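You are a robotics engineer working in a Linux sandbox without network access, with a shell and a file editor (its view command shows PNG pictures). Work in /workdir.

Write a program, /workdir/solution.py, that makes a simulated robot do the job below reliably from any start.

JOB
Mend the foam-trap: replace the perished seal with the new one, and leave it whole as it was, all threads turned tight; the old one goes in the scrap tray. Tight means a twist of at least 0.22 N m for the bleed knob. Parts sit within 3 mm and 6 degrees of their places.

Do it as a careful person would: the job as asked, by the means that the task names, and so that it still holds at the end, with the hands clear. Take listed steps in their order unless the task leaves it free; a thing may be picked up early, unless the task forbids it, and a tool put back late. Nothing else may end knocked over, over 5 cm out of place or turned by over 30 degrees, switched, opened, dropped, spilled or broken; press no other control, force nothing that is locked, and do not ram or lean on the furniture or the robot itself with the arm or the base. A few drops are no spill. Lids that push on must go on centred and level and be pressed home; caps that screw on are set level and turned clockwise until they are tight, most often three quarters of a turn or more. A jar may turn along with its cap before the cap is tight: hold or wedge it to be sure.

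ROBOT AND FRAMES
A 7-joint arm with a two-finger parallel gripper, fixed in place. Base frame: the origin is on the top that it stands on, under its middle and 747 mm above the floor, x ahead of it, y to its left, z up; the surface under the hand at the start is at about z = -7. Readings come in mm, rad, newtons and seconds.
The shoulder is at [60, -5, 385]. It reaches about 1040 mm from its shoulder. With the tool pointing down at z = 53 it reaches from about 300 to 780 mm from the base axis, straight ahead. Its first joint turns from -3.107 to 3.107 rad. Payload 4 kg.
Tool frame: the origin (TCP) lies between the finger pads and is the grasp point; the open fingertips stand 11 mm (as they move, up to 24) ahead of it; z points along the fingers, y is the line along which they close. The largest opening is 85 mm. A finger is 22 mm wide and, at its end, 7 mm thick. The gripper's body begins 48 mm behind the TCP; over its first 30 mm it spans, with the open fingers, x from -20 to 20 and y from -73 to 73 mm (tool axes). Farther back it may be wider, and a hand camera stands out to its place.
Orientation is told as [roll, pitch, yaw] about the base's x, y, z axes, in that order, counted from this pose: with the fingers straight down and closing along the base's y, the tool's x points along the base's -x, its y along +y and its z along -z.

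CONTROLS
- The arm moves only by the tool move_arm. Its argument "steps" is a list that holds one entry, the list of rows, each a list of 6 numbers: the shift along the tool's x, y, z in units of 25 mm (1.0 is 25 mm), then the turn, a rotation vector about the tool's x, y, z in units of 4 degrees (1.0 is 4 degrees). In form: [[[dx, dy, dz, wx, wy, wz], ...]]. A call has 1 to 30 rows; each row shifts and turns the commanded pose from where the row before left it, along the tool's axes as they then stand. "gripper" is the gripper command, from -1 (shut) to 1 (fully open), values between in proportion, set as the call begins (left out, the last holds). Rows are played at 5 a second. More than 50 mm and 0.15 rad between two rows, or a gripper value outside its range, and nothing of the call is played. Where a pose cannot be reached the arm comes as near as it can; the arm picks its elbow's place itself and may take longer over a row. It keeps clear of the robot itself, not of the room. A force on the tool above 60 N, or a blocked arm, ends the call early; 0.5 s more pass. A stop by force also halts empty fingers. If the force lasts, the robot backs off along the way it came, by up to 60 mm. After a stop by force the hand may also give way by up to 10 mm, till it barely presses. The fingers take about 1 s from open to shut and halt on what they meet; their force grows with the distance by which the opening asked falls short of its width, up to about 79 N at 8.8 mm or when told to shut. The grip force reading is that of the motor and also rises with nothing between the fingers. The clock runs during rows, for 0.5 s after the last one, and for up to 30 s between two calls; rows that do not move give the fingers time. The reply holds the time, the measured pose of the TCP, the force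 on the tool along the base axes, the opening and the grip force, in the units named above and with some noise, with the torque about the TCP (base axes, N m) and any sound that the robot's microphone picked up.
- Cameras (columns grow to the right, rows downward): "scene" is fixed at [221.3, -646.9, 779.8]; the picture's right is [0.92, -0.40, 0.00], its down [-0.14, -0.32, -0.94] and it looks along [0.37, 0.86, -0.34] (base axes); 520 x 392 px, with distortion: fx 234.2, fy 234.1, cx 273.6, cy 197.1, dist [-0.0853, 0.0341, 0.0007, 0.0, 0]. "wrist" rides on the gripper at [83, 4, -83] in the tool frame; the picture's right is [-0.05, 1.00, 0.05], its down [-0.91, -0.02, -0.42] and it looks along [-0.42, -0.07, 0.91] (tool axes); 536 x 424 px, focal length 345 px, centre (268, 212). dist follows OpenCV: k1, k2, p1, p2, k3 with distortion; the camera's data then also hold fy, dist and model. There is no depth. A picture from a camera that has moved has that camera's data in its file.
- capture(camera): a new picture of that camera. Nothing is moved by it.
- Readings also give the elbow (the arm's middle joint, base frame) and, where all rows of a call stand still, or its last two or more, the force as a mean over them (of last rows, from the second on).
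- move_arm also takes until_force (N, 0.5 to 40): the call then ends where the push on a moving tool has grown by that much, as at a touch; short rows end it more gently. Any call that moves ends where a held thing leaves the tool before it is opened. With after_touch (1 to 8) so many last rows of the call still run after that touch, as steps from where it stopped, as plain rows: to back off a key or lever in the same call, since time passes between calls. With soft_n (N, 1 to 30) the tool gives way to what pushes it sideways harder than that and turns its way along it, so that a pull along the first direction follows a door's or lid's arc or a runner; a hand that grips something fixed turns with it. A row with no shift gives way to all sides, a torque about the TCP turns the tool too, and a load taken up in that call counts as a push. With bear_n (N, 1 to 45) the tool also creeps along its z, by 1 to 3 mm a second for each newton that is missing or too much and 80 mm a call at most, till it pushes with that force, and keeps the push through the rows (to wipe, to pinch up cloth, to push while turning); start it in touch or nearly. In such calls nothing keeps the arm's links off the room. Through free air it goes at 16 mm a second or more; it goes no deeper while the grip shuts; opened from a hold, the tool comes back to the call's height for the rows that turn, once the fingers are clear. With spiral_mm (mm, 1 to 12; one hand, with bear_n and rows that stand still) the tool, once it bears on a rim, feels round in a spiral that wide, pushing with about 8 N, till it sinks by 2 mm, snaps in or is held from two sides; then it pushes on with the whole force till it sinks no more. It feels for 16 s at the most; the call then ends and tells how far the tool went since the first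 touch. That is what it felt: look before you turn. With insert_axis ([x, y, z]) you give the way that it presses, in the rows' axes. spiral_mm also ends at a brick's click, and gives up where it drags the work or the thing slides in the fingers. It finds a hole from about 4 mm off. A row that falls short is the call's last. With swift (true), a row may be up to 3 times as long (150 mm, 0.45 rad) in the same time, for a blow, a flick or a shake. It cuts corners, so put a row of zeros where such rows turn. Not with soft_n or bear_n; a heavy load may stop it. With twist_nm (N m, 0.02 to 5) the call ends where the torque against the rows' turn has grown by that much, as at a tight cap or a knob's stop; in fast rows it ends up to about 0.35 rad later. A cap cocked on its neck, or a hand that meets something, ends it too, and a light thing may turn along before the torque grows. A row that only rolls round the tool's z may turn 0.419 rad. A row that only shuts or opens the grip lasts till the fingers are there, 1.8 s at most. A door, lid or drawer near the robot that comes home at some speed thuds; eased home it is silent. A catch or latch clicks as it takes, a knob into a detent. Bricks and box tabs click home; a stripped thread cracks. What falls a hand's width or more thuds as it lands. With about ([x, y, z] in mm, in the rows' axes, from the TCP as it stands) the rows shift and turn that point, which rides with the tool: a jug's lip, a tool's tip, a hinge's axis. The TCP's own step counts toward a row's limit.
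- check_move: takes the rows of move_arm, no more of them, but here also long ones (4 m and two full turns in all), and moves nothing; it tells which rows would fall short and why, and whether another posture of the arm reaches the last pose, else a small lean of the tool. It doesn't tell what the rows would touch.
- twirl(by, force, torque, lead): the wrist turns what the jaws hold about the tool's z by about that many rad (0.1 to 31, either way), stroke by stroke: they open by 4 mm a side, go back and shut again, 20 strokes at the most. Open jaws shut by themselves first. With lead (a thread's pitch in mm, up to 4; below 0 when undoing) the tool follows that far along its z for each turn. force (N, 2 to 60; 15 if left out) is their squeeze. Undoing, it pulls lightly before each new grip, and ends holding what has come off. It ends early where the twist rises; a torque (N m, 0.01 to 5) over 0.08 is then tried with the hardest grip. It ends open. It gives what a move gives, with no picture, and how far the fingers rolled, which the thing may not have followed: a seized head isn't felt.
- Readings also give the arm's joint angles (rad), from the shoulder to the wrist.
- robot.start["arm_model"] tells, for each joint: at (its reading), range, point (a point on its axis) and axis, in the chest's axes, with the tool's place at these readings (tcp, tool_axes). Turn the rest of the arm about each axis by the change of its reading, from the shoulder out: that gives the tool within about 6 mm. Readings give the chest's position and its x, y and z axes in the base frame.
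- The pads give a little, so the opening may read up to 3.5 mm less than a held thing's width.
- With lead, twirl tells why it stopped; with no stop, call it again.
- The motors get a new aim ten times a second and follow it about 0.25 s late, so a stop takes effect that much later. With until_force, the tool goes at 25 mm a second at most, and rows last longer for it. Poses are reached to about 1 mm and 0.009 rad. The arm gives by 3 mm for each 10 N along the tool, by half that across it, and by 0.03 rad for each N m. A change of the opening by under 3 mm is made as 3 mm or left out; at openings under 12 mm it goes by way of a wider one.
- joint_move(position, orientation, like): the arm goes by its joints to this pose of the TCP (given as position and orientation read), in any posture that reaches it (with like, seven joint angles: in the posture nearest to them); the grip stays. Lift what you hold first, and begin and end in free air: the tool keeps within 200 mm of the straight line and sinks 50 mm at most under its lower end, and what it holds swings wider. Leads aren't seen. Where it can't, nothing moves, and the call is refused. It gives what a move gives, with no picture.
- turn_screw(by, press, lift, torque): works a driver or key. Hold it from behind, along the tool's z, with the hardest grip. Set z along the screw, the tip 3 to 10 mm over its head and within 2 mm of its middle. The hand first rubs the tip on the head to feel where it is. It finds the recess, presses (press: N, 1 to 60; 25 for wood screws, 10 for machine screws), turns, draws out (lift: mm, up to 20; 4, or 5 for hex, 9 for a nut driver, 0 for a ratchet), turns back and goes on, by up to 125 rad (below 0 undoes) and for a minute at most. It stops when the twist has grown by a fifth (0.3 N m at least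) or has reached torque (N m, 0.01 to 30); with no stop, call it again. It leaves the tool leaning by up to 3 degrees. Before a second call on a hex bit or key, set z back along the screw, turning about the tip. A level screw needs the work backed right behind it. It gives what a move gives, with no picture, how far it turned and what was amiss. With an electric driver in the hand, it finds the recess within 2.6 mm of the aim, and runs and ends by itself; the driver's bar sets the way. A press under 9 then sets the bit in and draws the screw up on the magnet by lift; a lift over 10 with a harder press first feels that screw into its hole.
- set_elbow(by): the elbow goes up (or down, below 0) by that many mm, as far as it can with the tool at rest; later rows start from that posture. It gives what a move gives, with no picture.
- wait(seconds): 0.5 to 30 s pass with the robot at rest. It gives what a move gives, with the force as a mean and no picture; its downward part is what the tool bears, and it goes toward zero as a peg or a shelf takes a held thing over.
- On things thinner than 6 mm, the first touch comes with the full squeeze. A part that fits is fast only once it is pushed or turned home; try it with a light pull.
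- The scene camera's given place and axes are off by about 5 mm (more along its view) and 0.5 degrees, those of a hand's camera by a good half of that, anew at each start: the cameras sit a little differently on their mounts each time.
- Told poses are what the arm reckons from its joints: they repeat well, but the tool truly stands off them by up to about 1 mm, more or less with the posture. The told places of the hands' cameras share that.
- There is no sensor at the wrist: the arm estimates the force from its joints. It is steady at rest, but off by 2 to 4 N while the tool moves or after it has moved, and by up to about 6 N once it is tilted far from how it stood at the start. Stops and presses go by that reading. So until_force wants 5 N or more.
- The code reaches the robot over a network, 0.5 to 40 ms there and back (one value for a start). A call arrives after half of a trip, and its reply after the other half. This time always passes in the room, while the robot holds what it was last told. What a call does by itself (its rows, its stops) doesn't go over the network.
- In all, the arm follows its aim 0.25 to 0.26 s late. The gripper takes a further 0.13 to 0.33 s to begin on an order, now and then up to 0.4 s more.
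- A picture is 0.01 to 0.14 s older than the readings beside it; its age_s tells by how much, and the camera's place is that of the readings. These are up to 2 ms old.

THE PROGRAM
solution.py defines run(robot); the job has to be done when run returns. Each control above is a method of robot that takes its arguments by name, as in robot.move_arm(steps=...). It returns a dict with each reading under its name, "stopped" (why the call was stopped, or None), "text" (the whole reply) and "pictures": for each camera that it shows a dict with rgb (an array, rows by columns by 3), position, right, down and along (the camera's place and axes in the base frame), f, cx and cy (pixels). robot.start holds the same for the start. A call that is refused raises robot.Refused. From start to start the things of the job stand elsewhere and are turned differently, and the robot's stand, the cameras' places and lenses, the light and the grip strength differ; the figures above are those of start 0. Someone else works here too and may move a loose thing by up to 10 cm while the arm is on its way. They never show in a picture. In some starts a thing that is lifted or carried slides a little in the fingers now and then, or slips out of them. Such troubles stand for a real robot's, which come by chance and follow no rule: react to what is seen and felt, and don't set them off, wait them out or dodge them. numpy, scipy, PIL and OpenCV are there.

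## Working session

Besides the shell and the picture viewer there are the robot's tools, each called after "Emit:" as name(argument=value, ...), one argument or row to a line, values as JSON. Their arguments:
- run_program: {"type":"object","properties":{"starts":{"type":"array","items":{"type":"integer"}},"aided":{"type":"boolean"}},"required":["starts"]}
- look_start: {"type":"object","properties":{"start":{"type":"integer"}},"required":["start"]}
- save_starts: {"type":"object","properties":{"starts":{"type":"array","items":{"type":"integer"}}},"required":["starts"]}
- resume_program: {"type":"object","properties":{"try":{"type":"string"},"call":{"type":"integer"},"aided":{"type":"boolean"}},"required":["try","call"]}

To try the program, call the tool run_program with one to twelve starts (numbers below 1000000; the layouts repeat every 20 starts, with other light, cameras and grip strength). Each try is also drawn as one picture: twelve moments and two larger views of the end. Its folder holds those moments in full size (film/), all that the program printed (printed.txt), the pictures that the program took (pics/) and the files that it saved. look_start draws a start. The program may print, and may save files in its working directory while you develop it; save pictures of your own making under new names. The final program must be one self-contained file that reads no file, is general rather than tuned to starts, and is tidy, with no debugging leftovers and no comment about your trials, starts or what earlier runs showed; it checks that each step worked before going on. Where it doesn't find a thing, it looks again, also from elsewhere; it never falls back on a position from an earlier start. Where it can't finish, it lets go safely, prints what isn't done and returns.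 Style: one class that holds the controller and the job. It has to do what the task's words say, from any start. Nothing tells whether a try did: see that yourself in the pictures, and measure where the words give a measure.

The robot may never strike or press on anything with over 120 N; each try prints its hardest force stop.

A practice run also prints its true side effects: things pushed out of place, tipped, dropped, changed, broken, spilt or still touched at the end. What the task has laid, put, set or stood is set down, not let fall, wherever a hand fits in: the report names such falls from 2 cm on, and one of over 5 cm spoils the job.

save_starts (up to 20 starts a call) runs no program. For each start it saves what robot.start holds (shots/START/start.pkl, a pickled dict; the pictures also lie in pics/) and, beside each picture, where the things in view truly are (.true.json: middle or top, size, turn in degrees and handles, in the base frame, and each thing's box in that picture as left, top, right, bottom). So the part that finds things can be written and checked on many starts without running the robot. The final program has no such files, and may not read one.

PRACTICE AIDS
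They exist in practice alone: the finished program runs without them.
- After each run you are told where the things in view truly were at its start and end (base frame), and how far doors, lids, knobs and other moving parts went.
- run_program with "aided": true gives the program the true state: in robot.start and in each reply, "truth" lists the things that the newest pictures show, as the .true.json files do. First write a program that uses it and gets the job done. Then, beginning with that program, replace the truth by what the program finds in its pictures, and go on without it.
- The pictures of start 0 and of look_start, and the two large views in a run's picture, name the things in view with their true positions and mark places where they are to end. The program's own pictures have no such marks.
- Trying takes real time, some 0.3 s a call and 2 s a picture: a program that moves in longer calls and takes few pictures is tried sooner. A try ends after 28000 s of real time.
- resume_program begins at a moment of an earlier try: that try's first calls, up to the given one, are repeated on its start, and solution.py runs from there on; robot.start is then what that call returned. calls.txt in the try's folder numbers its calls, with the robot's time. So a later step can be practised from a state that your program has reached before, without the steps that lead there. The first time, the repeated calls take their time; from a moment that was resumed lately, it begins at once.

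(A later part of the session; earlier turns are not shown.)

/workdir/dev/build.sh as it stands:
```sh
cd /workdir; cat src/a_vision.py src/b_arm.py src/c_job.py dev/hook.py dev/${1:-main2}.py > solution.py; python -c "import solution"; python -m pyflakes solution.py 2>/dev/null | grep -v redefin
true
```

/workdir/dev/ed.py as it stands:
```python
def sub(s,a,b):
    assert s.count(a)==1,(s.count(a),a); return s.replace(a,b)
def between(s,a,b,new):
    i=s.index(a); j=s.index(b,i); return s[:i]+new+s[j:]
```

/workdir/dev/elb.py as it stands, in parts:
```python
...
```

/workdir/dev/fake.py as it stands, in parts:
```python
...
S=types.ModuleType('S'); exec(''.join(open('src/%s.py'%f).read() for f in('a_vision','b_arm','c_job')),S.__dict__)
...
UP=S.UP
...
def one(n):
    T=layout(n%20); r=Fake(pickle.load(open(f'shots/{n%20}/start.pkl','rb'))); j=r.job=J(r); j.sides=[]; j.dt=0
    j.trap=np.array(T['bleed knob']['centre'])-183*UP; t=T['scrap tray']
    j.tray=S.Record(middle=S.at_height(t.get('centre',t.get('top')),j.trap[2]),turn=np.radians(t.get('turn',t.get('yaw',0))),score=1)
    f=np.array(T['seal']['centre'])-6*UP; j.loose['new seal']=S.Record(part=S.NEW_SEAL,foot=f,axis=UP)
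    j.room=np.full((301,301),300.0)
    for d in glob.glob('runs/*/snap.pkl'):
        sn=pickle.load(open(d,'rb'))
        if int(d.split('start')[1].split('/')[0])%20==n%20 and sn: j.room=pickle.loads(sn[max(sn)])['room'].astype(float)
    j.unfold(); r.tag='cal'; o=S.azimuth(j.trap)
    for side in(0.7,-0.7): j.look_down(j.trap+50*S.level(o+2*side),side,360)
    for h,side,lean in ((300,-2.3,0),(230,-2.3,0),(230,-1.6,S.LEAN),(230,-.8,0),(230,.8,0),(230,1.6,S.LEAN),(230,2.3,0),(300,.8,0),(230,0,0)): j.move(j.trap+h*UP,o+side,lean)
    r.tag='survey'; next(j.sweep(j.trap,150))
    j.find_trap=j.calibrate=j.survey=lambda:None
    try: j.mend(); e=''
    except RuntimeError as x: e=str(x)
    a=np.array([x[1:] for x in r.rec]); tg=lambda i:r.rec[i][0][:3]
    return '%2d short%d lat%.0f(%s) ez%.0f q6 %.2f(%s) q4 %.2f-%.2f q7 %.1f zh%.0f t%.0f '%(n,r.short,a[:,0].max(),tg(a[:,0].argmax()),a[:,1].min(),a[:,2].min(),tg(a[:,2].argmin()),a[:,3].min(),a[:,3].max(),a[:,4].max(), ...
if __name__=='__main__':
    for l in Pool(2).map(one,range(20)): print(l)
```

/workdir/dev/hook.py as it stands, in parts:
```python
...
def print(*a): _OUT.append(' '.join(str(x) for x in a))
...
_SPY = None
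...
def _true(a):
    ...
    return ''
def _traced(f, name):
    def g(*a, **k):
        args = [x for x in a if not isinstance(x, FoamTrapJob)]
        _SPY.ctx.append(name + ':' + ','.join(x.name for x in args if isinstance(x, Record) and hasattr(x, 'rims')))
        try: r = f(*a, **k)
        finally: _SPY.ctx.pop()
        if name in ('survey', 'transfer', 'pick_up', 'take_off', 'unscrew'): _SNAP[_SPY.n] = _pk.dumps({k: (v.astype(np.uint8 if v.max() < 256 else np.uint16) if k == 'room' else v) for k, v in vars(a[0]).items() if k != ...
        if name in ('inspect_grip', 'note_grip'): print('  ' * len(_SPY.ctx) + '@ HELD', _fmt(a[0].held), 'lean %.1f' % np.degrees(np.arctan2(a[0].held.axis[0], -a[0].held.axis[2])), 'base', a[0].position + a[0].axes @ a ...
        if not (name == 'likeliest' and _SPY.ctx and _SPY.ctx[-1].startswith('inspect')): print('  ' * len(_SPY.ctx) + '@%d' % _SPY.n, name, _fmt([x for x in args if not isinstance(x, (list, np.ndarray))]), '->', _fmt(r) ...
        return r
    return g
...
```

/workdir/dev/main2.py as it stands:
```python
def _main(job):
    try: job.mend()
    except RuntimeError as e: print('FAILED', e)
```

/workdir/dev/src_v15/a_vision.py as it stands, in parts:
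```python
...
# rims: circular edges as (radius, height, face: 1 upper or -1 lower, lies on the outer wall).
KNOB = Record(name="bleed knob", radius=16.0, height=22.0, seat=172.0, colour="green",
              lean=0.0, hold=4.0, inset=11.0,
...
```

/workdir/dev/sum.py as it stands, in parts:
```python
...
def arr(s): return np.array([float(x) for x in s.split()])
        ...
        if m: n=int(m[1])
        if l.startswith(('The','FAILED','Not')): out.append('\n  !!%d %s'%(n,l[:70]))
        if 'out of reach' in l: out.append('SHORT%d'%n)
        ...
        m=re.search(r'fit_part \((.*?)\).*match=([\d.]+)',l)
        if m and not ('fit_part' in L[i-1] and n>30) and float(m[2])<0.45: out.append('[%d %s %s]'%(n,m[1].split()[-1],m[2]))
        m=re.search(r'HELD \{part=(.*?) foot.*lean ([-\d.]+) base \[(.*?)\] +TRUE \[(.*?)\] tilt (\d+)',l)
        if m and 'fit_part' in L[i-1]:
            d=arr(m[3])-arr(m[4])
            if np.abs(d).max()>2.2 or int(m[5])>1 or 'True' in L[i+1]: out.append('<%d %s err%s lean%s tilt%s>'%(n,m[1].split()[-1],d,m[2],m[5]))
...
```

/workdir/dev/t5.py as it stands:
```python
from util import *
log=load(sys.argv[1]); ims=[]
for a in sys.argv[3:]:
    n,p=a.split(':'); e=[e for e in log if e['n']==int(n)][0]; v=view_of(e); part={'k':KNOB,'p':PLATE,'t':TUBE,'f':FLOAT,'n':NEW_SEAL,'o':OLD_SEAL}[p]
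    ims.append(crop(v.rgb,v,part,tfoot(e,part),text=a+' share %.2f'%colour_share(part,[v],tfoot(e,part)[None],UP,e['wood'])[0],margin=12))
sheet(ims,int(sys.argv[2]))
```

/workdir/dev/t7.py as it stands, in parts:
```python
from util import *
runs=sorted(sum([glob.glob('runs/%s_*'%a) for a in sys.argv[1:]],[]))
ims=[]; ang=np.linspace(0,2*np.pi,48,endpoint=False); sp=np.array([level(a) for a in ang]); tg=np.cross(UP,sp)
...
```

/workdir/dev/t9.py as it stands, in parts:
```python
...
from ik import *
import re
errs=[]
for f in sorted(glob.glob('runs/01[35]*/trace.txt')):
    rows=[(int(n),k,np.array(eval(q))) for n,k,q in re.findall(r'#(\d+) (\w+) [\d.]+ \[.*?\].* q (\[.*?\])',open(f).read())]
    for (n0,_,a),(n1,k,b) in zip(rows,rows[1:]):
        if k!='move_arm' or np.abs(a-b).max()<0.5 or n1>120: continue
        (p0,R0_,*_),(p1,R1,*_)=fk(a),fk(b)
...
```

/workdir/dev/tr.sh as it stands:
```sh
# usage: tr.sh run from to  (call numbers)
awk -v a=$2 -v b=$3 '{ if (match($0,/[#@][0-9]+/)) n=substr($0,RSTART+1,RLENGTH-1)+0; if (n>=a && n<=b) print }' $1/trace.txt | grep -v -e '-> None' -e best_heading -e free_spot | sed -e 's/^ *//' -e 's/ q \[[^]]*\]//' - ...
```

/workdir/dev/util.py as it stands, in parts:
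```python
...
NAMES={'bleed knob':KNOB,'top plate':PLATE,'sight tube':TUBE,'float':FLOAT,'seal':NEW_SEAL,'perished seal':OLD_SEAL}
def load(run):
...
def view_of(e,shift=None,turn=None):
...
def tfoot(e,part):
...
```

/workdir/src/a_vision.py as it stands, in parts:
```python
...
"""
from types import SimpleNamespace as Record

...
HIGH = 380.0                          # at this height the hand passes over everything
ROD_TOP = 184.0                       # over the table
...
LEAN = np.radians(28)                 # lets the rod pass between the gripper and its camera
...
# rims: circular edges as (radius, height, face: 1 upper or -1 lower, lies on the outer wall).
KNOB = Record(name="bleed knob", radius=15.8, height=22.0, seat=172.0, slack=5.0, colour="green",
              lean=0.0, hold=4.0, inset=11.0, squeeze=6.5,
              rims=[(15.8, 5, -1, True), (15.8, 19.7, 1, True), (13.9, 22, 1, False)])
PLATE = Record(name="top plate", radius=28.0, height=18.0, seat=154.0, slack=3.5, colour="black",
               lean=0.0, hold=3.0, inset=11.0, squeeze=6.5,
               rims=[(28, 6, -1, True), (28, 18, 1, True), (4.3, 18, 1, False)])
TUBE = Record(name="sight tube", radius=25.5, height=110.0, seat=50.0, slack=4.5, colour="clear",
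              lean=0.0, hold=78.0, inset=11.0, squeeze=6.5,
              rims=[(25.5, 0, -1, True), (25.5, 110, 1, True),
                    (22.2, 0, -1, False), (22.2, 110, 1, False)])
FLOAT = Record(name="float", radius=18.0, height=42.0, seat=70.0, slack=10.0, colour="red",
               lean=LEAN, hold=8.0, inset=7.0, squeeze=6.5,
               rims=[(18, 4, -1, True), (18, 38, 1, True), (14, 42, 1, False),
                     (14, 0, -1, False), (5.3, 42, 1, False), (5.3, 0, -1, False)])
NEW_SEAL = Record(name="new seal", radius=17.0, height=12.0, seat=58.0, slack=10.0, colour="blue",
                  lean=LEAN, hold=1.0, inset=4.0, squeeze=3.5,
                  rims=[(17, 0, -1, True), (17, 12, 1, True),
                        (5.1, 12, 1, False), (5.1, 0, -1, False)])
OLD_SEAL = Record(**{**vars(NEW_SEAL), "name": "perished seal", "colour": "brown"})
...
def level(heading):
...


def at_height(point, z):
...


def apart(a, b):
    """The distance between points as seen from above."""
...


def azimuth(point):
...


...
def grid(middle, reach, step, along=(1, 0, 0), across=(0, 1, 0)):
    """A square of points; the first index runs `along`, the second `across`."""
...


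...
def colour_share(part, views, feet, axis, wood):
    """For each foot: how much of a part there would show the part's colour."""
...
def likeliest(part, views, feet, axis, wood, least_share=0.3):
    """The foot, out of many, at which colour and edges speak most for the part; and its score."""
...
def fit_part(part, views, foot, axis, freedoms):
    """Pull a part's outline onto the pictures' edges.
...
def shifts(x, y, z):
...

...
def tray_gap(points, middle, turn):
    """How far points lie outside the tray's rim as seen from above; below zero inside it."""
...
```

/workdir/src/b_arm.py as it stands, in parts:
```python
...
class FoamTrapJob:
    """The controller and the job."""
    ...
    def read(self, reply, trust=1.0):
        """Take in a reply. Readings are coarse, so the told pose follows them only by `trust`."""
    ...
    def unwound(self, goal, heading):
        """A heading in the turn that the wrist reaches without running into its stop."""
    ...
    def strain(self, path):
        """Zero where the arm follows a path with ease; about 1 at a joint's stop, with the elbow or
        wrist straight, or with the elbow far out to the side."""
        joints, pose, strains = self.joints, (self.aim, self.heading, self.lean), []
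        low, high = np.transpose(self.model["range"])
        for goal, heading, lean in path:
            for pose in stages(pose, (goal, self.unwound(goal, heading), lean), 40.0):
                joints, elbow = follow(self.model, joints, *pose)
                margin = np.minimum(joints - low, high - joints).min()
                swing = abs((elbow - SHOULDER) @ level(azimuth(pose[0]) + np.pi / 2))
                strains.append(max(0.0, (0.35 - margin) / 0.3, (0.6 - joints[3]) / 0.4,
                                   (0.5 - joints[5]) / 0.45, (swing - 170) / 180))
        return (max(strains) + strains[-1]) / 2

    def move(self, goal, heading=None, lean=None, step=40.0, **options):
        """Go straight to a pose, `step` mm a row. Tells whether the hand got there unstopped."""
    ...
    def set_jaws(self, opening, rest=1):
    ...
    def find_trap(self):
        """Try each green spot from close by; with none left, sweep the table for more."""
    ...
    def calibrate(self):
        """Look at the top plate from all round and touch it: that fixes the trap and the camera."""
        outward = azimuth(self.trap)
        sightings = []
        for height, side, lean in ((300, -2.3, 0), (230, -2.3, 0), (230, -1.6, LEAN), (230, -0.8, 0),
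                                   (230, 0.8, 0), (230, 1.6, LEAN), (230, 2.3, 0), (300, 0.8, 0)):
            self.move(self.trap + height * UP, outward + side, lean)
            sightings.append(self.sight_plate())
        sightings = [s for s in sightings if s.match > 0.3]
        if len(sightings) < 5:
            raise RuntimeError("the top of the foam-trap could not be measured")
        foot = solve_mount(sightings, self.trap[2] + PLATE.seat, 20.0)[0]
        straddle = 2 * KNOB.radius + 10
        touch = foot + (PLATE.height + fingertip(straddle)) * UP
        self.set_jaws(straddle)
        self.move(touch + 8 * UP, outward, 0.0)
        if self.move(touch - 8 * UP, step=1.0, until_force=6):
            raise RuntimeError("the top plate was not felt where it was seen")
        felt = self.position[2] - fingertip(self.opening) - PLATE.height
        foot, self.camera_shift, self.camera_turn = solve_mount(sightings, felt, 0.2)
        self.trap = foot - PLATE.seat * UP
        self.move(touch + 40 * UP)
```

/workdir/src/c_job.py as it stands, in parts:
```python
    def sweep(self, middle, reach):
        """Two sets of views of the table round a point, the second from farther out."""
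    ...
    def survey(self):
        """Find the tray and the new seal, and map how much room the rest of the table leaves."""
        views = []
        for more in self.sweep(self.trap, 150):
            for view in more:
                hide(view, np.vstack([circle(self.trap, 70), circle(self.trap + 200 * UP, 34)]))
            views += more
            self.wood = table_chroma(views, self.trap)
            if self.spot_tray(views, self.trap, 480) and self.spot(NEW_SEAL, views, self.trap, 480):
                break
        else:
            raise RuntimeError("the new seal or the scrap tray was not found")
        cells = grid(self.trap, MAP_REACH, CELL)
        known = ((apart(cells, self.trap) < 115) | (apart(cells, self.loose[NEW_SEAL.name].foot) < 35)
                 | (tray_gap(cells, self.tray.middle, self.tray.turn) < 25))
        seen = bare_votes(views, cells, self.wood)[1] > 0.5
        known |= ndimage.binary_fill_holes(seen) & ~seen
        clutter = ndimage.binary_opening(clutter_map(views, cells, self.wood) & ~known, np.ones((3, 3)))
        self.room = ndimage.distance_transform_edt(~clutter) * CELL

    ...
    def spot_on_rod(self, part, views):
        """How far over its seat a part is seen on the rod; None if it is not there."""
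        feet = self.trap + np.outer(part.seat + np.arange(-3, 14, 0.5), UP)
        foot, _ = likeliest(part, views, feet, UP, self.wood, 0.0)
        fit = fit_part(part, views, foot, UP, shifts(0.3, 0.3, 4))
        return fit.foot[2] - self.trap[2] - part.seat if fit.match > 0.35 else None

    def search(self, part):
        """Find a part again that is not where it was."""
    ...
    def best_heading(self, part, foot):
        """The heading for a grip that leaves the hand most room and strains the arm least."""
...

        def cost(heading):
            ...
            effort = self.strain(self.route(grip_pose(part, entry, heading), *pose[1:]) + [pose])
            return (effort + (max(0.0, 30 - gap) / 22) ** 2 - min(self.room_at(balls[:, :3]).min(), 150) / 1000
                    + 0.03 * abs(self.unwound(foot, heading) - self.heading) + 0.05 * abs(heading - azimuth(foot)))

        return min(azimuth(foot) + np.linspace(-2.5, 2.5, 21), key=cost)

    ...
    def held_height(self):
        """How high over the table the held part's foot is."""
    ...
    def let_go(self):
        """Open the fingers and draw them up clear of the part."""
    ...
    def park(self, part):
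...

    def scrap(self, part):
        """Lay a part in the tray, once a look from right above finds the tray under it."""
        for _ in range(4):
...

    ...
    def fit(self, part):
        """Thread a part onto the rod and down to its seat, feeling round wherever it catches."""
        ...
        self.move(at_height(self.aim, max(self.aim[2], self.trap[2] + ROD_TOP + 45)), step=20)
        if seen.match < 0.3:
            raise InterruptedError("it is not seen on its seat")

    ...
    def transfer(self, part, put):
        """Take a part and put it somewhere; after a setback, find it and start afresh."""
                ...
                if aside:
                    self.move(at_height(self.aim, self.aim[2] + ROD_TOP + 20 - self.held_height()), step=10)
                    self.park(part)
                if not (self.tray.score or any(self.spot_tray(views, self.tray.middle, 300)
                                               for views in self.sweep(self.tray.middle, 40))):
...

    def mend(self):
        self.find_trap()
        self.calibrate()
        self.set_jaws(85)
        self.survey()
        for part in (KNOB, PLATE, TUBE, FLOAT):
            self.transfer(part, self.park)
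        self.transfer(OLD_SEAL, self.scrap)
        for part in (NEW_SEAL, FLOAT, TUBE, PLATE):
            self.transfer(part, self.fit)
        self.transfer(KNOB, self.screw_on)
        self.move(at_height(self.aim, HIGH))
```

```bash
cd /workdir && cat > /tmp/e.py <<'E'
import sys; sys.path.insert(0,'dev')
from ed import *
s=open('src/b_arm.py').read()
s=between(s,"                strains.append(","        return (max(strains)",'''                straight = (([0.25, 0.6, 0.4] - joints[1::2]) / [0.2, 0.4, 0.35]).max()
                strains.append(max(0.0, (0.35 - margin) / 0.3, straight, (swing - 170) / 180))
''')
s=sub(s,'''with the elbow or
        wrist straight, or''','''with shoulder,
        elbow or wrist straight, or''')
s=between(s,"        for height, side, lean in (","            self.move(self.trap + height",'''        for height, side, lean in ((230, -0.8, 0), (230, -2.3, 0), (230, -1.6, LEAN), (300, -2.3, 0),
                                   (300, 0.8, 0), (230, 2.3, 0), (230, 1.6, LEAN), (230, 0.8, 0)):
''')
open('src/b_arm.py','w').write(s)
s=open('src/c_job.py').read()
s=sub(s,"0.05 * abs(heading - azimuth(foot))","0.1 * abs(heading - azimuth(foot))")
open('src/c_job.py','w').write(s)
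s=open('dev/fake.py').read()
s=between(s,"((300,-2.3,0)","): j.move(j.trap+h","((230,-.8,0),(230,-2.3,0),(230,-1.6,S.LEAN),(300,-2.3,0),(300,.8,0),(230,2.3,0),(230,1.6,S.LEAN),(230,.8,0),(230,0,0)")
open('dev/fake.py','w').write(s)
E
python /tmp/e.py; python dev/fake.py
```

```text
 0 short0 lat193(flo) ez487 q6 0.41(ble) q4 0.97-2.08 q7 2.4 zh296 t222 b38:-2.2 b44:-2.2 f38:2.2 f43:2.2 p38:2.2 p57:2.0 n53:2.2 n38:2.2 f43:2.2 f38:2.2 b44:-2.0 dt0.3
 1 short0 lat197(cal) ez516 q6 0.38(flo) q4 0.91-2.04 q7 2.3 zh380 t239 b44:-0.5 t48:-0.5 f44:2.2 f59:-1.0 p44:-2.2 p67:1.0 n64:1.0 n44:-1.5 f59:-1.0 f44:-1.2 t48:-0.5
 2 short0 lat203(cal) ez484 q6 0.50(ble) q4 0.91-2.04 q7 2.3 zh293 t221 f45:2.0 f57:1.8 p45:2.0 p72:1.0 n47:2.0 n45:2.0 f57:1.8 f45:2.0
 3 short0 lat183(sur) ez480 q6 0.43(new) q4 0.84-1.99 q7 2.4 zh302 t224 f46:1.2 f43:2.2 p46:1.2 p70:1.2 n50:1.2 n46:1.2 f43:2.2 f46:1.2
 4 short0 lat181(new) ez482 q6 0.34(per) q4 0.93-2.27 q7 2.5 zh302 t230 b32:-1.8 t43:-1.2 f32:2.2 f51:2.5 p32:2.5 p57:1.0 n44:2.0 n32:2.2 f51:2.5 f32:2.5 t43:-1.0
 5 short0 lat276(new) ez543 q6 0.24(flo) q4 1.04-2.23 q7 2.8 zh295 t234 b34:-2.2 t43:-1.8 f34:1.8 f55:1.5 p34:1.8 p61:1.2 n46:-1.2 n34:-1.5 f55:0.5 f34:1.8
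 6 short0 lat196(flo) ez546 q6 0.29(top) q4 1.19-2.22 q7 2.4 zh304 t238 b33:-1.5 t43:-1.5 f33:2.5 f60:1.0 p33:2.5 p55:1.2 n54:-1.5 n33:-2.5 f60:-1.0 f33:-2.5
 7 short0 lat320(flo) ez355 q6 -0.15(new) q4 0.64-2.12 q7 2.4 zh380 t231 b38:-1.8 t43:1.8 f38:-2.5 f43:-2.5 p38:-2.5 p64:-0.8 n56:2.5 n38:2.5 f43:2.5 f38:1.2 t43:0.5
 8 short0 lat206(per) ez477 q6 0.33(top) q4 0.96-2.21 q7 2.5 zh380 t230 b34:-1.7 f34:-2.5 f50:-2.5 p34:-2.5 p66:1.0 n54:2.0 n34:2.5 f50:2.0 f34:2.5 t44:-1.8
 9 short0 lat212(flo) ez426 q6 0.41(new) q4 0.70-2.11 q7 2.5 zh380 t223 b39:-1.8 t53:-0.5 f39:-2.5 f43:-2.5 p39:-2.5 p58:-2.2 n61:-1.0 n39:2.0 f43:1.5 f39:1.5 t53:-0.5
10 short0 lat222(new) ez432 q6 0.12(per) q4 0.84-2.36 q7 2.8 zh297 t230 b43:-0.8 t44:-1.8 f43:1.8 f43:1.8 p43:2.0 p72:-0.8 n52:1.0 n43:1.2 f43:0.5 f43:1.2 t44:0.8
11 short0 lat196(cal) ez536 q6 0.38(flo) q4 1.15-1.96 q7 2.0 zh296 t217 f49:1.2 f59:1.0 p49:1.2 p69:0.8 n55:1.5 n49:1.2 f59:1.0 f49:1.2
12 short0 lat224(cal) ez471 q6 0.51(cal) q4 0.75-2.05 q7 2.4 zh380 t227 b42:-1.2 f42:-2.5 f44:-2.5 p42:-2.5 p70:1.0 n58:2.0 n42:2.5 f44:2.5 f42:2.5
13 short0 lat212(cal) ez420 q6 0.40(flo) q4 0.67-2.04 q7 2.5 zh380 t230 b41:-1.2 f41:-2.5 f61:-1.8 p41:-2.5 p52:-2.0 n56:-2.5 n41:-2.5 f61:-1.0 f41:2.2
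14 short0 lat191(cal) ez505 q6 0.32(ble) q4 1.02-2.06 q7 2.4 zh302 t229 b41:-1.2 b44:-2.0 t46:-0.5 f41:2.5 f59:1.0 p41:2.5 p71:1.0 n55:1.2 n41:2.5 f59:1.0 f41:2.5 t46:-0.5
15 short0 lat192(cal) ez475 q6 0.39(top) q4 0.66-2.16 q7 2.8 zh296 t235 b36:-1.8 t43:1.5 f36:-2.5 f55:-2.0 p36:-2.5 p57:-2.0 n37:2.2 n36:1.5 f55:1.5 f36:1.5 t43:-1.5
16 short0 lat195(per) ez432 q6 0.41(top) q4 0.60-2.15 q7 2.5 zh380 t228 b36:-1.8 f36:-2.5 f52:-2.5 p36:-2.5 p67:1.0 n62:2.0 n36:2.5 f52:1.5 f36:2.2
17 short0 lat185(per) ez440 q6 0.36(flo) q4 0.74-2.05 q7 2.4 zh380 t234 b42:-0.8 b45:-1.2 t46:-0.5 f42:1.8 f57:-1.0 p42:-1.5 p66:1.0 n60:2.0 n42:2.5 f57:-1.0 f42:-1.5
18 short0 lat182(flo) ez502 q6 0.43(ble) q4 0.59-1.73 q7 2.5 zh380 t228 t61:0.8 f61:1.0 f53:-1.2 p61:-1.0 p40:-2.5 n49:-2.5 n61:-1.0 f53:-1.2 f61:-1.0 t61:0.8
19 short0 lat190(per) ez498 q6 0.42(flo) q4 0.93-1.94 q7 2.5 zh301 t214 t61:-0.5 f55:1.0 f58:1.2 p55:1.2 p36:2.2 n50:2.5 n55:1.2 f58:1.2 f55:1.0 t61:-0.5
```

```bash
cd /workdir && cat > /tmp/e.py <<'E'
import sys; sys.path.insert(0,'dev')
from ed import *
s=open('src/c_job.py').read()
s=between(s,"            return (effort + (max(0.0, 30","        return min(azimuth(foot)",'''            turn = 0.08 * abs(self.unwound(foot, heading) - self.heading) if part.lean else 0.3 * abs(heading - azimuth(foot))
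            return effort + turn + (max(0.0, 30 - gap) / 22) ** 2

''')
open('src/c_job.py','w').write(s)
s=open('dev/fake.py').read()
s=sub(s,"    j.room=np.full","""    if n>=20:
        g=np.random.default_rng(n)
        for _ in range(99):
            m=j.tray.middle+g.uniform(0,80)*S.level(g.uniform(0,7)); f2=f+g.uniform(0,100)*S.level(g.uniform(0,7))
            if S.apart(m,j.trap)>180 and S.apart(f2,j.trap)>125 and S.tray_gap(f2,m,j.tray.turn)>35: j.tray.middle=m; j.loose['new seal'].foot=f2; break
    j.room=np.full""")
s=sub(s,"    for l in Pool(2).map(one,range(20)): print(l)","""    import re
    L=Pool(2).map(one,range(int(sys.argv[1])))
    for l in L:
        sh,lat,q6=[float(x) for x in re.search(r'short(\\d+) lat(\\d+).* q6 ([-\\d.]+)',l).groups()]
        if sh or lat>280 or q6<0.22 or len(sys.argv)>2: print(l)
    print('high',sum('zh380' in l for l in L),'of',len(L))""")
open('dev/fake.py','w').write(s)
E
python /tmp/e.py; python dev/fake.py 60
```

```text
10 short0 lat225(new) ez427 q6 0.10(per) q4 0.84-2.36 q7 2.8 zh297 t225 f43:1.2 f43:1.8 p43:1.5 p72:-0.8 n52:1.0 n43:1.2 f43:0.5 f43:1.2
41 short0 lat282(flo) ez376 q6 0.11(flo) q4 0.64-2.10 q7 2.3 zh380 t240 f44:1.8 f59:-1.0 p44:-2.2 p67:1.0 n65:1.0 n44:2.5 f59:-2.2 f44:-2.5
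56 short0 lat326(new) ez370 q6 0.10(new) q4 0.62-2.17 q7 2.7 zh304 t223 f36:1.5 f53:1.5 p36:1.5 p73:1.2 n62:-0.8 n36:-2.5 f53:-2.5 f36:-2.5
high 9 of 60
```

```bash
cd /workdir && cat > /tmp/e.py <<'E'
import sys; sys.path.insert(0,'dev')
from ed import *
s=open('src/c_job.py').read()
s=s[:s.index("    def mend(self)")]+'''    def mend(self):
        """Do the whole job; where that fails, let go safely and tell what is left."""
        steps = [(part, self.park, "taken off") for part in (KNOB, PLATE, TUBE, FLOAT)]
        steps += [(OLD_SEAL, self.scrap, "put in the scrap tray")]
        steps += [(part, self.fit, "fitted") for part in (NEW_SEAL, FLOAT, TUBE, PLATE)]
        steps += [(KNOB, self.screw_on, "screwed tight")]
        try:
            self.find_trap()
            self.calibrate()
            self.survey()
            while steps:
                self.transfer(*steps[0][:2])
                steps.pop(0)
            print("The foam-trap is mended.")
        except (RuntimeError, self.robot.Refused) as trouble:
            print(f"Stopped: {trouble}.")
            print("Not done:", ", ".join(f"{part.name} {result}" for part, _, result in steps))
        self.withdraw()

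    def withdraw(self):
        """Set down what the fingers still hold, and take the hand up out of the way."""
        with suppress(InterruptedError, RuntimeError):
            if self.held:
                self.set_aside()
        with suppress(InterruptedError):
            if self.held:
                self.move(self.aim - (self.held_height() + 10) * UP, step=4.0, until_force=8)
                self.let_go()
        self.move(at_height(self.aim, max(self.aim[2], HIGH)))


def run(robot):
    FoamTrapJob(robot).mend()
'''
s=sub(s,'''                    self.move(at_height(self.aim, self.aim[2] + ROD_TOP + 20 - self.held_height()), step=10)
                    self.park(part)
''','''                    self.set_aside()
''')
s=sub(s,"    def scrap(self",'''    def set_aside(self):
        """Lift the held part clear of wherever it is, and park it."""
        self.move(self.aim + (ROD_TOP + 20 - self.held_height()) * UP, step=10)
        self.park(self.held.part)

    def scrap(self''')
s=sub(s,'''        views = []
        for more in self.sweep(self.trap, 150):''','''        views = []
        self.set_jaws(85)
        for more in self.sweep(self.trap, 150):''')
open('src/c_job.py','w').write(s)
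s=open('src/a_vision.py').read()
s=sub(s,"from types import","from contextlib import suppress\nfrom types import")
open('src/a_vision.py','w').write(s)
s=open('dev/hook.py').read()
s=sub(s,"_true([a[0].held.part]))","_true([a[0].held.part]), _intool(a[0]))")
s=sub(s,"def _traced(",'''def _intool(j):
    t = _SPY.truth.get(j.held.part.name.replace('new ', ''))
    return 'TOOL %s' % ((np.array(t['centre']) - j.position) @ j.axes) if t else ''
def _traced(''')
open('dev/hook.py','w').write(s)
open('dev/main2.py','w').write("def _main(job):\n    job.mend()\n")
s=open('dev/sum.py').read()
s=sub(s,"('The','FAILED','Not')","('The','FAILED','Stopped')")
s=sub(s,"        if m and 'fit_part' in L[i-1]:\n","""        if m and 'TOOL' in l:
            tl=arr(l.split('TOOL [')[1][:-1])
            if 'note_grip' in L[i+1]: t0=tl
            elif np.abs(tl-t0).max()>1.7: out.append('SLID%d%s'%(n,tl-t0)); t0=tl
        if m and 'fit_part' in L[i-1]:
""")
s=sub(s,"float(m[2])<0.45","float(m[2])<0.42 and n>25")
open('dev/sum.py','w').write(s)
E
python /tmp/e.py; sh dev/build.sh; python dev/fake.py 2 v
```

```text
The foam-trap is mended.
The foam-trap is mended.
 0 short0 lat170(flo) ez500 q6 0.35(ble) q4 0.98-2.18 q7 2.7 zh296 t217 f38:1.2 f43:1.5 p38:1.8 p57:2.0 n53:2.2 n38:1.8 f43:1.5 f38:2.0 dt0.3
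 1 short0 lat197(cal) ez481 q6 0.39(flo) q4 0.84-2.04 q7 2.3 zh380 t236 f44:1.8 f59:-1.0 p44:-2.2 p67:1.0 n64:1.0 n44:-1.5 f59:-2.0 f44:-1.5
high 1 of 2
```

Emit:
run_program(
  starts=[22,26,30,32,35,39],
  aided=true,
)

```text
start 22: the program ran to its end; ended at 733 s after 232 calls; force stops 0; side effects: none; picture: runs/017_start22/film.png
truly, at the start (base frame, mm): seal middle [495.0, 177.0, -4.0], turned 170.0 degrees; float middle [398.0, 291.0, 81.0], turned 11.0 degrees; sight tube middle [398.0, 291.0, 95.0], turned 11.0 degrees; top plate middle [398.0, 291.0, 153.0], turned 11.0 degrees; bleed knob middle [398.0, 291.0, 173.0], turned 11.0 degrees; scrap tray top [637.0, 436.0, -6.0], turned 24.0 degrees
truly, at the end (base frame, mm): float middle [397.0, 290.0, 81.0], turned -92.0 degrees; sight tube middle [399.0, 291.0, 95.0], turned 11.0 degrees; top plate middle [399.0, 291.0, 153.0], turned 11.0 degrees; bleed knob middle [398.0, 291.0, 173.0], turned -118.0 degrees; scrap tray top [638.0, 437.0, -6.0], turned 24.0 degrees
The foam-trap is mended.
END real 741 s, pics 46 trap [398.94 290.77  -9.67] [-1.1   1.42 -2.58] [-2.56 -2.54  0.2 ]

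start 26: the program ran to its end; ended at 681 s after 243 calls; force stops 0; side effects: none; picture: runs/017_start26/film.png
truly, at the start (base frame, mm): seal middle [265.0, -503.0, 6.0], turned -172.0 degrees; float middle [194.0, -307.0, 91.0], turned -89.0 degrees; sight tube middle [194.0, -307.0, 105.0], turned -89.0 degrees; top plate middle [194.0, -307.0, 163.0], turned -89.0 degrees; bleed knob middle [194.0, -307.0, 184.0], turned 38.0 degrees; perished seal middle [194.0, -307.0, 64.0], turned -89.0 degrees; scrap tray top [151.0, -543.0, 4.0], turned 81.0 degrees
truly, at the end (base frame, mm): seal middle [195.0, -307.0, 64.0], turned -166.0 degrees; float middle [194.0, -307.0, 91.0], turned -104.0 degrees; sight tube middle [194.0, -308.0, 105.0], turned -89.0 degrees; top plate middle [194.0, -308.0, 163.0], turned -89.0 degrees; bleed knob middle [194.0, -307.0, 183.0], turned 38.0 degrees; perished seal middle [149.0, -543.0, 10.0], turned -94.0 degrees; scrap tray top [152.0, -544.0, 4.0], turned 81.0 degrees; scrap tray middle [152.0, -544.0, 12.0], turned 81.0 degrees
The foam-trap is mended.
END real 686 s, pics 47 trap [ 193.76 -307.76   -0.31] [ 0.99 -0.68  1.51] [-8.35  3.17  3.14]

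start 30: the program ran to its end; ended at 711 s after 224 calls; force stops 0; side effects: none; picture: runs/017_start30/film.png
truly, at the start (base frame, mm): seal middle [567.0, -94.0, 0.0], turned -70.0 degrees; float middle [483.0, 45.0, 85.0], turned -7.0 degrees; sight tube middle [483.0, 45.0, 99.0], turned -7.0 degrees; top plate middle [483.0, 45.0, 157.0], turned -7.0 degrees; bleed knob middle [483.0, 45.0, 177.0], turned 122.0 degrees; perished seal middle [483.0, 45.0, 58.0], turned -7.0 degrees; scrap tray top [782.0, -43.0, -2.0], turned 23.0 degrees; leaflet middle [216.0, 272.0, 126.0], turned -5.0 degrees
truly, at the end (base frame, mm): seal middle [484.0, 46.0, 58.0], turned -54.0 degrees; float middle [483.0, 45.0, 85.0], turned -22.0 degrees; sight tube middle [483.0, 45.0, 99.0], turned -6.0 degrees; top plate middle [484.0, 45.0, 157.0], turned -6.0 degrees; bleed knob middle [483.0, 45.0, 177.0], turned 165.0 degrees; perished seal middle [783.0, -43.0, 4.0], turned 55.0 degrees; scrap tray top [783.0, -43.0, -2.0], turned 23.0 degrees
The foam-trap is mended.
END real 716 s, pics 46 trap [483.72  44.51  -6.62] [ 3.95 -1.08 -4.93] [-3.13 -1.41 -0.23]

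start 32: the program ran to its end; ended at 707 s after 230 calls; force stops 0; side effects: none; picture: runs/017_start32/film.png
truly, at the start (base frame, mm): seal middle [144.0, 574.0, 2.0], turned -63.0 degrees; float middle [31.0, 414.0, 87.0], turned 57.0 degrees; sight tube middle [31.0, 414.0, 101.0], turned 57.0 degrees; top plate middle [31.0, 414.0, 159.0], turned 57.0 degrees; bleed knob middle [31.0, 414.0, 180.0], turned 160.0 degrees; scrap tray top [277.0, 664.0, 0.0], turned 12.0 degrees
truly, at the end (base frame, mm): float middle [31.0, 414.0, 87.0], turned 58.0 degrees; sight tube middle [30.0, 414.0, 101.0], turned 58.0 degrees; top plate middle [31.0, 414.0, 159.0], turned 73.0 degrees; bleed knob middle [31.0, 414.0, 179.0], turned -145.0 degrees; perished seal middle [273.0, 665.0, 6.0], turned -66.0 degrees; scrap tray top [277.0, 664.0, 0.0], turned 12.0 degrees; leaflet middle [-287.0, 356.0, 128.0], turned 60.0 degrees
The foam-trap is mended.
END real 700 s, pics 46 trap [ 30.5  413.26  -4.71] [ 0.75 -0.   -1.99] [-1.4   1.62  0.42]

start 35: the program ran to its end; ended at 170 s after 59 calls; force stops 0; side effects: none; picture: runs/017_start35/film.png
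truly, at the start (base frame, mm): seal middle [425.0, 69.0, -1.0], turned 97.0 degrees; float middle [350.0, 210.0, 84.0], turned -4.0 degrees; sight tube middle [350.0, 210.0, 98.0], turned -4.0 degrees; top plate middle [350.0, 210.0, 156.0], turned -4.0 degrees; bleed knob middle [350.0, 210.0, 176.0], turned -4.0 degrees; perished seal middle [350.0, 210.0, 57.0], turned -4.0 degrees; scrap tray top [624.0, 61.0, -3.0], turned -36.0 degrees
truly, at the end (base frame, mm): seal middle [425.0, 69.0, -1.0], turned 97.0 degrees; float middle [350.0, 210.0, 84.0], turned -4.0 degrees; sight tube middle [350.0, 210.0, 98.0], turned -4.0 degrees; top plate middle [350.0, 210.0, 156.0], turned -4.0 degrees; bleed knob middle [350.0, 210.0, 178.0], turned 35.0 degrees; perished seal middle [350.0, 210.0, 57.0], turned -4.0 degrees; scrap tray top [624.0, 61.0, -3.0], turned -36.0 degrees; leaflet middle [154.0, 433.0, 125.0], turned 3.0 degrees
The bleed knob: it is not on the rod; trying again.
Stopped: the bleed knob is lost.
Not done: bleed knob taken off, top plate taken off, sight tube taken off, float taken off, perished seal put in the scrap tray, new seal fitted, float fitted, sight tube fitted, top plate fitted, bleed knob screwed tight
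END real 172 s, pics 23 trap [349.36 210.14  -7.27] [ 5.22 -2.6  -5.11] [-0.25  1.11  1.48]

start 39: the program ran to its end; ended at 753 s after 245 calls; force stops 0; side effects: none; picture: runs/017_start39/film.png
truly, at the start (base frame, mm): seal middle [562.0, 9.0, 4.0], turned 43.0 degrees; float middle [584.0, 176.0, 89.0], turned -134.0 degrees; sight tube middle [584.0, 176.0, 103.0], turned -134.0 degrees; top plate middle [584.0, 176.0, 161.0], turned -134.0 degrees; bleed knob middle [584.0, 176.0, 181.0], turned -134.0 degrees; perished seal middle [584.0, 176.0, 62.0], turned -134.0 degrees; scrap tray top [411.0, 89.0, 2.0], turned -139.0 degrees
truly, at the end (base frame, mm): seal middle [584.0, 176.0, 62.0], turned 46.0 degrees; float middle [583.0, 176.0, 89.0], turned -119.0 degrees; sight tube middle [585.0, 176.0, 103.0], turned -133.0 degrees; top plate middle [585.0, 176.0, 161.0], turned -134.0 degrees; bleed knob middle [584.0, 176.0, 181.0], turned 32.0 degrees; perished seal middle [410.0, 88.0, 8.0], turned -124.0 degrees; scrap tray top [411.0, 89.0, 2.0], turned -139.0 degrees; scrap tray middle [411.0, 89.0, 11.0], turned -139.0 degrees
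The foam-trap is mended.
END real 780 s, pics 47 trap [582.94 175.87  -2.19] [-3.09  2.04  2.95] [-1.68  4.11 -2.21]
```

```bash
cd /workdir; python dev/sum.py 017; python dev/elb.py 017; sh dev/tr.sh runs/017_start35 34 59 | grep -v '^#' | cut -c1-170
```

```text
017_start22 SLID52[ 0.2 -0.8 -8.1] SLID96[ 0.4 -1.8 -0.8] seal:1 float:1 tube:1 plate:1 knob:1 
  !!231 The foam-trap is mended.
017_start26 SLID47[-0.1  0.5 -7.6] <47 knob err[ 0.8 -0.7  1.8] lean-0.1 tilt0> <75 tube err[-0.3  0.3  0.6] lean0.1 tilt0> SLID106[ 0.1 -1.1 -3.4] <106 seal err[ 1.2  0.  -3.4] lean27.9 tilt1> seal:3 float:1 tube:1 plate:1 knob:3 
  !!242 The foam-trap is mended.
017_start30 SLID52[-0.5 -0.8 -8. ] seal:1 float:1 tube:1 plate:1 knob:1 
  !!223 The foam-trap is mended.
017_start32 SLID51[-0.3 -0.6 -6.3] <112 seal err[ 0.  -0.3 -1.2] lean27.9 tilt0> seal:1 float:1 tube:1 plate:1 knob:1 
  !!229 The foam-trap is mended.
017_start35 [37 knob 0.39] [40 knob 0.35] 
  !!40 The bleed knob: it is not on the rod; trying again. [48 knob 0.27] [48 knob 0.32] [58 knob 0.18] [58 knob 0.00] 
  !!58 Stopped: the bleed knob is lost.
017_start39 SLID50[ 2.   0.  -7.2] <50 knob err[-2.2 -1.5 -0.2] lean0.9 tilt0> <93 float err[-0.4 -0.7 -0.7] lean28.1 tilt0> seal:1 float:1 tube:1 plate:1 knob:4 
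  !!244 The foam-trap is mended.
017_start22/ maxlat 213
017_start26/ maxlat 236
017_start30/ maxlat 196
017_start32/ maxlat 333 
  #18 r414 z222 lat-333 ez558 [ 0.6  1.1 -1.4  1.8  0.7  1.1  1.1]
017_start35/ maxlat 282
017_start39/ maxlat 209
@37 likeliest (bleed knob,0.00) -> ([349.36 210.14 164.23],0.39) TRUE [350. 210. 165.] tilt 0
@37 fit_part (bleed knob) -> {foot=[349.52 210.38 165.55] match=0.39} TRUE [350. 210. 165.] tilt 0
@37 spot_on_rod (bleed knob) -> 0.83 TRUE [350. 210. 165.] tilt 0
@40 likeliest (bleed knob,0.00) -> ([349.36 210.14 166.23],0.37) TRUE [350. 210. 167.] tilt 0
@40 fit_part (bleed knob) -> {foot=[349.67 209.84 166.86] match=0.35} TRUE [350. 210. 167.] tilt 0
The bleed knob: it is not on the rod; trying again.
@48 likeliest (bleed knob,0.30) -> ([104.6 436.6 -7.27],0.20) TRUE [350. 210. 167.] tilt 0
@48 fit_part (bleed knob) -> {foot=[106.1 435.82 -7.28] match=0.27} TRUE [350. 210. 167.] tilt 0
@48 spot (bleed knob,480) -> False TRUE [350. 210. 167.] tilt 0
@48 likeliest (bleed knob,0.00) -> ([349.36 210.14 171.73],0.55) TRUE [350. 210. 167.] tilt 0
@48 fit_part (bleed knob) -> {foot=[349.25 210.25 174.55] match=0.32} TRUE [350. 210. 167.] tilt 0
@58 likeliest (bleed knob,0.30) -> ([109.6 389.1 -7.27],0.09) TRUE [350. 210. 167.] tilt 0
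@58 fit_part (bleed knob) -> {foot=[109.99 389.58 -7.29] match=0.18} TRUE [350. 210. 167.] tilt 0
@58 spot (bleed knob,480) -> False TRUE [350. 210. 167.] tilt 0
@58 likeliest (bleed knob,0.00) -> ([349.36 210.14 161.73],0.00) TRUE [350. 210. 167.] tilt 0
@58 fit_part (bleed knob) -> {foot=[349.36 210.14 161.73] match=0.00} TRUE [350. 210. 167.] tilt 0
Stopped: the bleed knob is lost.
Not done: bleed knob taken off,top plate taken off,sight tube taken off,float taken off,perished seal put in the scrap tray,new seal fitted,float fitted,sight tube fitted
```

```bash
cd /workdir && python dev/t5.py runs/017_start35 4 37:k 40:k 7:k 46:k
```

```text
(no output)
```

View /workdir/dev/t.png

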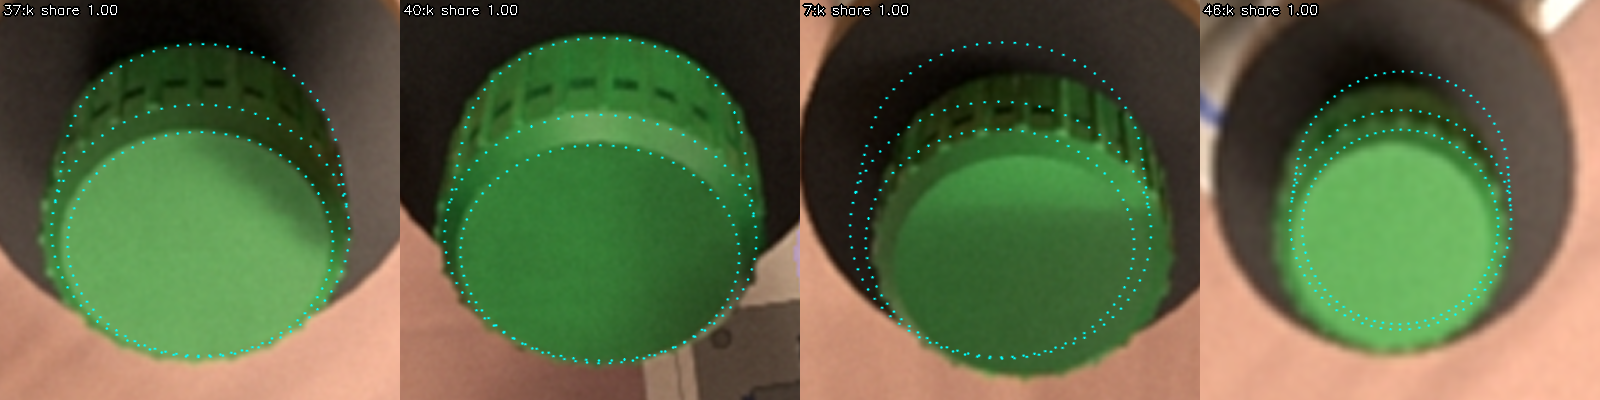

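```bash
cd /workdir && cat > dev/t10.py <<'E'
from util import *
import copy
data=[]
for run in sorted(glob.glob('runs/01[357]*')):
    for e in load(run):
        if e['cam']=='wrist' and e['n']>33 and e['ctx'] and 'knob' in e['ctx'][0] and 'search' not in str(e['ctx']) and e['truth']['bleed knob']['tilt']==0:
            data.append((view_of(e),tfoot(e,KNOB)))
print(len(data))
def ev(p):
    k=copy.copy(KNOB); k.rims=[(p[0],p[1],-1,True),(p[0],p[2],1,True),(p[3],22,1,False)]
    f=[fit_part(k,[v],t,UP,shifts(2,2,0.3)) for v,t in data[::2]]
    return np.mean([x.match for x in f]),np.min([x.match for x in f])
p=np.array([16.2,5,19.7,14.2]); b=ev(p); print(p,b)
for step in (0.4,0.2):
    for i in range(4):
        for sg in (1,-1):
            while True:
                q=p.copy(); q[i]+=sg*step; c=ev(q)
                if c[0]>b[0]: p,b=q,c
                else: break
    print(p,b)
print(ev([15.8,5,19.7,13.9]))
E
time python dev/t10.py
```

```text
0
numpy/_core/fromnumeric.py:3860: RuntimeWarning: Mean of empty slice.
  return _methods._mean(a, axis=axis, dtype=dtype,
numpy/_core/_methods.py:144: RuntimeWarning: invalid value encountered in scalar divide
  ret = ret.dtype.type(ret / rcount)
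Traceback (most recent call last):
  File "/workdir/dev/t10.py", line 13, in <module>
    p=np.array([16.2,5,19.7,14.2]); b=ev(p); print(p,b)
                                      ~~^^^
  File "/workdir/dev/t10.py", line 12, in ev
    return np.mean([x.match for x in f]),np.min([x.match for x in f])
                                         ~~~~~~^^^^^^^^^^^^^^^^^^^^^^
ValueError: zero-size array to reduction operation minimum which has no identity

real	0m2.822s
user	0m2.782s
sys	0m0.154s
```

```bash
cd /workdir && sed -i "s/e\['ctx'\] and 'knob' in e\['ctx'\]\[0\]/'knob' in str(e['ctx'])/; s/runs\/01\[357\]\*/runs\/01[357]_*/" dev/t10.py && python - <<'E'
import sys; sys.path.insert(0,'dev')
from util import *
print([(e['n'],e['ctx']) for e in load('runs/017_start30')][12:24])
E
time python dev/t10.py 2>&1 | tail -5
```

```text
[(33, ['mend:', 'survey:']), (37, ['mend:', 'transfer:bleed knob', 'take_off:bleed knob', 'unscrew:']), (40, ['mend:', 'transfer:bleed knob', 'take_off:bleed knob', 'unscrew:']), (44, ['mend:', 'transfer:bleed knob', 'take_off:bleed knob', 'unscrew:']), (52, ['mend:', 'transfer:bleed knob', 'park:bleed knob', 'inspect_grip:']), (57, ['mend:', 'transfer:bleed knob', 'park:bleed knob', 'set_down:bleed knob']), (66, ['mend:', 'transfer:top plate', 'park:top plate', 'inspect_grip:']), (71, ['mend:', 'transfer:top plate', 'park:top plate', 'set_down:top plate']), (80, ['mend:', 'transfer:sight tube', 'park:sight tube', 'inspect_grip:']), (85, ['mend:', 'transfer:sight tube', 'park:sight tube', 'set_down:sight tube']), (94, ['mend:', 'transfer:float', 'park:float', 'inspect_grip:']), (99, ['mend:', 'transfer:float', 'park:float', 'set_down:float'])]
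133
[16.2  5.  19.7 14.2] (np.float64(0.6637569090955633), np.float64(0.3553299492385787))
[16.2  5.4 19.7 14.2] (np.float64(0.6734230965211554), np.float64(0.391304347826087))
[16.2  5.6 19.5 14.2] (np.float64(0.6739131905576707), np.float64(0.4263959390862944))
(np.float64(0.5965444301145595), np.float64(0.38071065989847713))
real	0m12.752s
user	0m11.919s
sys	0m1.019s
```

```bash
cd /workdir && python - <<'E'
import sys; sys.path.insert(0,'dev')
from ed import *
s=open('src/a_vision.py').read()
s=sub(s,"radius=15.8","radius=16.0"); s=sub(s,"[(15.8, 5, -1, True), (15.8, 19.7, 1, True), (13.9, 22, 1, False)]","[(16.2, 5.5, -1, True), (16.2, 19.6, 1, True), (14.2, 22, 1, False)]")
open('src/a_vision.py','w').write(s)
E
cat > dev/t11.py <<'E'
from util import *
from collections import defaultdict
D=defaultdict(list)
P={p.name:p for p in NAMES.values()}
for run in sorted(sum([glob.glob('runs/%s_*'%a) for a in sys.argv[1:]],[])):
    for e in load(run):
        if e['cam']!='wrist' or e['n']<34: continue
        c=[c for c in e['ctx'] if c.startswith('transfer')]
        if not c: continue
        part=P[c[0].split(':')[1]]; k=e['ctx'][-1].split(':')[0]
        if k in('scrap','search') or e['truth'][part.name.replace('new ','')]['tilt']>2: continue
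        v=[view_of(e)]; t=tfoot(e,part)
        def m(t,r):
            f,s=likeliest(part,v,grid(t,r,1.2),UP,e['wood'],0.0); fit=fit_part(part,v,f,UP,shifts(4,4,0.3))
            return s,fit.match,colour_share(part,v,fit.foot[None],UP,e['wood'])[0],apart(fit.foot,t)
        k={'unscrew':'tighten','set_down':'pick_up'}.get(k,k)
        D[part.name,k].append(m(t,3))
        if k=='pick_up':
            D[part.name,'~empty'].append(m(t+at_height(e['axes'][:,0]*20+e['axes'][:,1]*70,0),10))
            D[part.name,'~off'].append(m(t+at_height(e['axes'][:,0]*8,0),2))
for k in sorted(D):
    a=np.array(D[k]); f=np.max if '~' in k[1] else np.min
    print(k,len(a),'worst',f(a[:,:3],0),'median',np.median(a[:,:3],0),'err %.1f'%a[:,3].max())
E
python dev/t11.py 013 015 017
```

```text
('bleed knob', 'fit') 10 worst [0.36 0.65 1.  ] median [0.4 0.7 1. ] err 1.6
('bleed knob', 'inspect_grip') 26 worst [0.23 0.43 0.37] median [0.35 0.74 0.92] err 2.5
('bleed knob', 'pick_up') 23 worst [0.35 0.65 1.  ] median [0.41 0.76 1.  ] err 1.9
('bleed knob', 'tighten') 77 worst [0.31 0.41 0.37] median [0.38 0.66 1.  ] err 1.9
('bleed knob', '~empty') 23 worst [0.03 0.11 0.  ] median [0.01 0.03 0.  ] err 10.4
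('bleed knob', '~off') 23 worst [0.19 0.31 1.  ] median [0.12 0.26 0.91] err 3.9
('float', 'fit') 11 worst [0.24 0.36 0.75] median [0.36 0.58 1.  ] err 1.5
('float', 'inspect_grip') 27 worst [0.28 0.38 1.  ] median [0.41 0.7  1.  ] err 2.1
('float', 'pick_up') 24 worst [0.33 0.53 1.  ] median [0.47 0.74 1.  ] err 2.0
('float', '~empty') 24 worst [0.04 0.16 0.  ] median [0.01 0.05 0.  ] err 13.6
('float', '~off') 24 worst [0.22 0.3  1.  ] median [0.15 0.23 1.  ] err 4.1
('new seal', 'fit') 11 worst [0.3  0.39 0.75] median [0.38 0.52 0.87] err 1.2
('new seal', 'inspect_grip') 39 worst [0.26 0.38 0.75] median [0.4  0.54 1.  ] err 1.5
('new seal', 'pick_up') 19 worst [0.53 0.47 1.  ] median [0.57 0.6  1.  ] err 1.4
('new seal', '~empty') 19 worst [0.02 0.13 0.  ] median [0.01 0.06 0.  ] err 14.6
('new seal', '~off') 19 worst [0.16 0.19 1.  ] median [0.09 0.14 1.  ] err 4.7
('perished seal', 'inspect_grip') 15 worst [0.33 0.3  1.  ] median [0.45 0.63 1.  ] err 1.3
('perished seal', 'pick_up') 13 worst [0.45 0.56 1.  ] median [0.5  0.71 1.  ] err 1.4
('perished seal', '~empty') 13 worst [0.07 0.2  1.  ] median [0.05 0.11 0.75] err 11.8
('perished seal', '~off') 13 worst [0.12 0.77 1.  ] median [0.08 0.2  1.  ] err 5.6
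('sight tube', 'fit') 11 worst [0.12 0.48 0.  ] median [0.16 0.52 0.38] err 1.7
('sight tube', 'inspect_grip') 23 worst [0.14 0.46 0.4 ] median [0.23 0.65 1.  ] err 1.9
('sight tube', 'pick_up') 23 worst [0.21 0.61 0.5 ] median [0.29 0.68 1.  ] err 1.6
('sight tube', '~empty') 23 worst [0.05 0.09 1.  ] median [0.03 0.04 1.  ] err 12.2
('sight tube', '~off') 23 worst [0.18 0.33 1.  ] median [0.13 0.28 1.  ] err 5.5
('top plate', 'fit') 11 worst [0.42 0.58 1.  ] median [0.45 0.77 1.  ] err 1.6
('top plate', 'inspect_grip') 23 worst [0.28 0.65 1.  ] median [0.47 0.9  1.  ] err 1.9
('top plate', 'pick_up') 23 worst [0.45 0.7  1.  ] median [0.51 0.9  1.  ] err 1.9
('top plate', '~empty') 23 worst [0.04 0.1  0.75] median [0.02 0.05 0.  ] err 12.9
('top plate', '~off') 23 worst [0.21 0.29 1.  ] median [0.12 0.22 1.  ] err 4.2
```

```bash
cd /workdir && python - <<'E'
import sys; sys.path.insert(0,'dev')
from ed import *
s=open('src/c_job.py').read()
s=sub(s,"part.seat if fit.match > 0.35 else None","part.seat if fit.match > 0.25 else None")
s=sub(s,"if seen.match < 0.3:","if seen.match < 0.25:")
open('src/c_job.py','w').write(s)
s=open('dev/sum.py').read()
s=sub(s,"elif np.abs(tl-t0).max()>1.7:","elif np.abs(tl-t0).max()>1.9 and n>60:")
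s=sub(s,"if l.startswith(('The','FAILED','Stopped')):","if l.startswith(('The','FAILED','Stopped')) and 'mended' not in l:")
s=sub(s,"float(m[2])<0.42","float(m[2])<0.38")
open('dev/sum.py','w').write(s)
E
sh dev/build.sh
```

```text
(no output)
```

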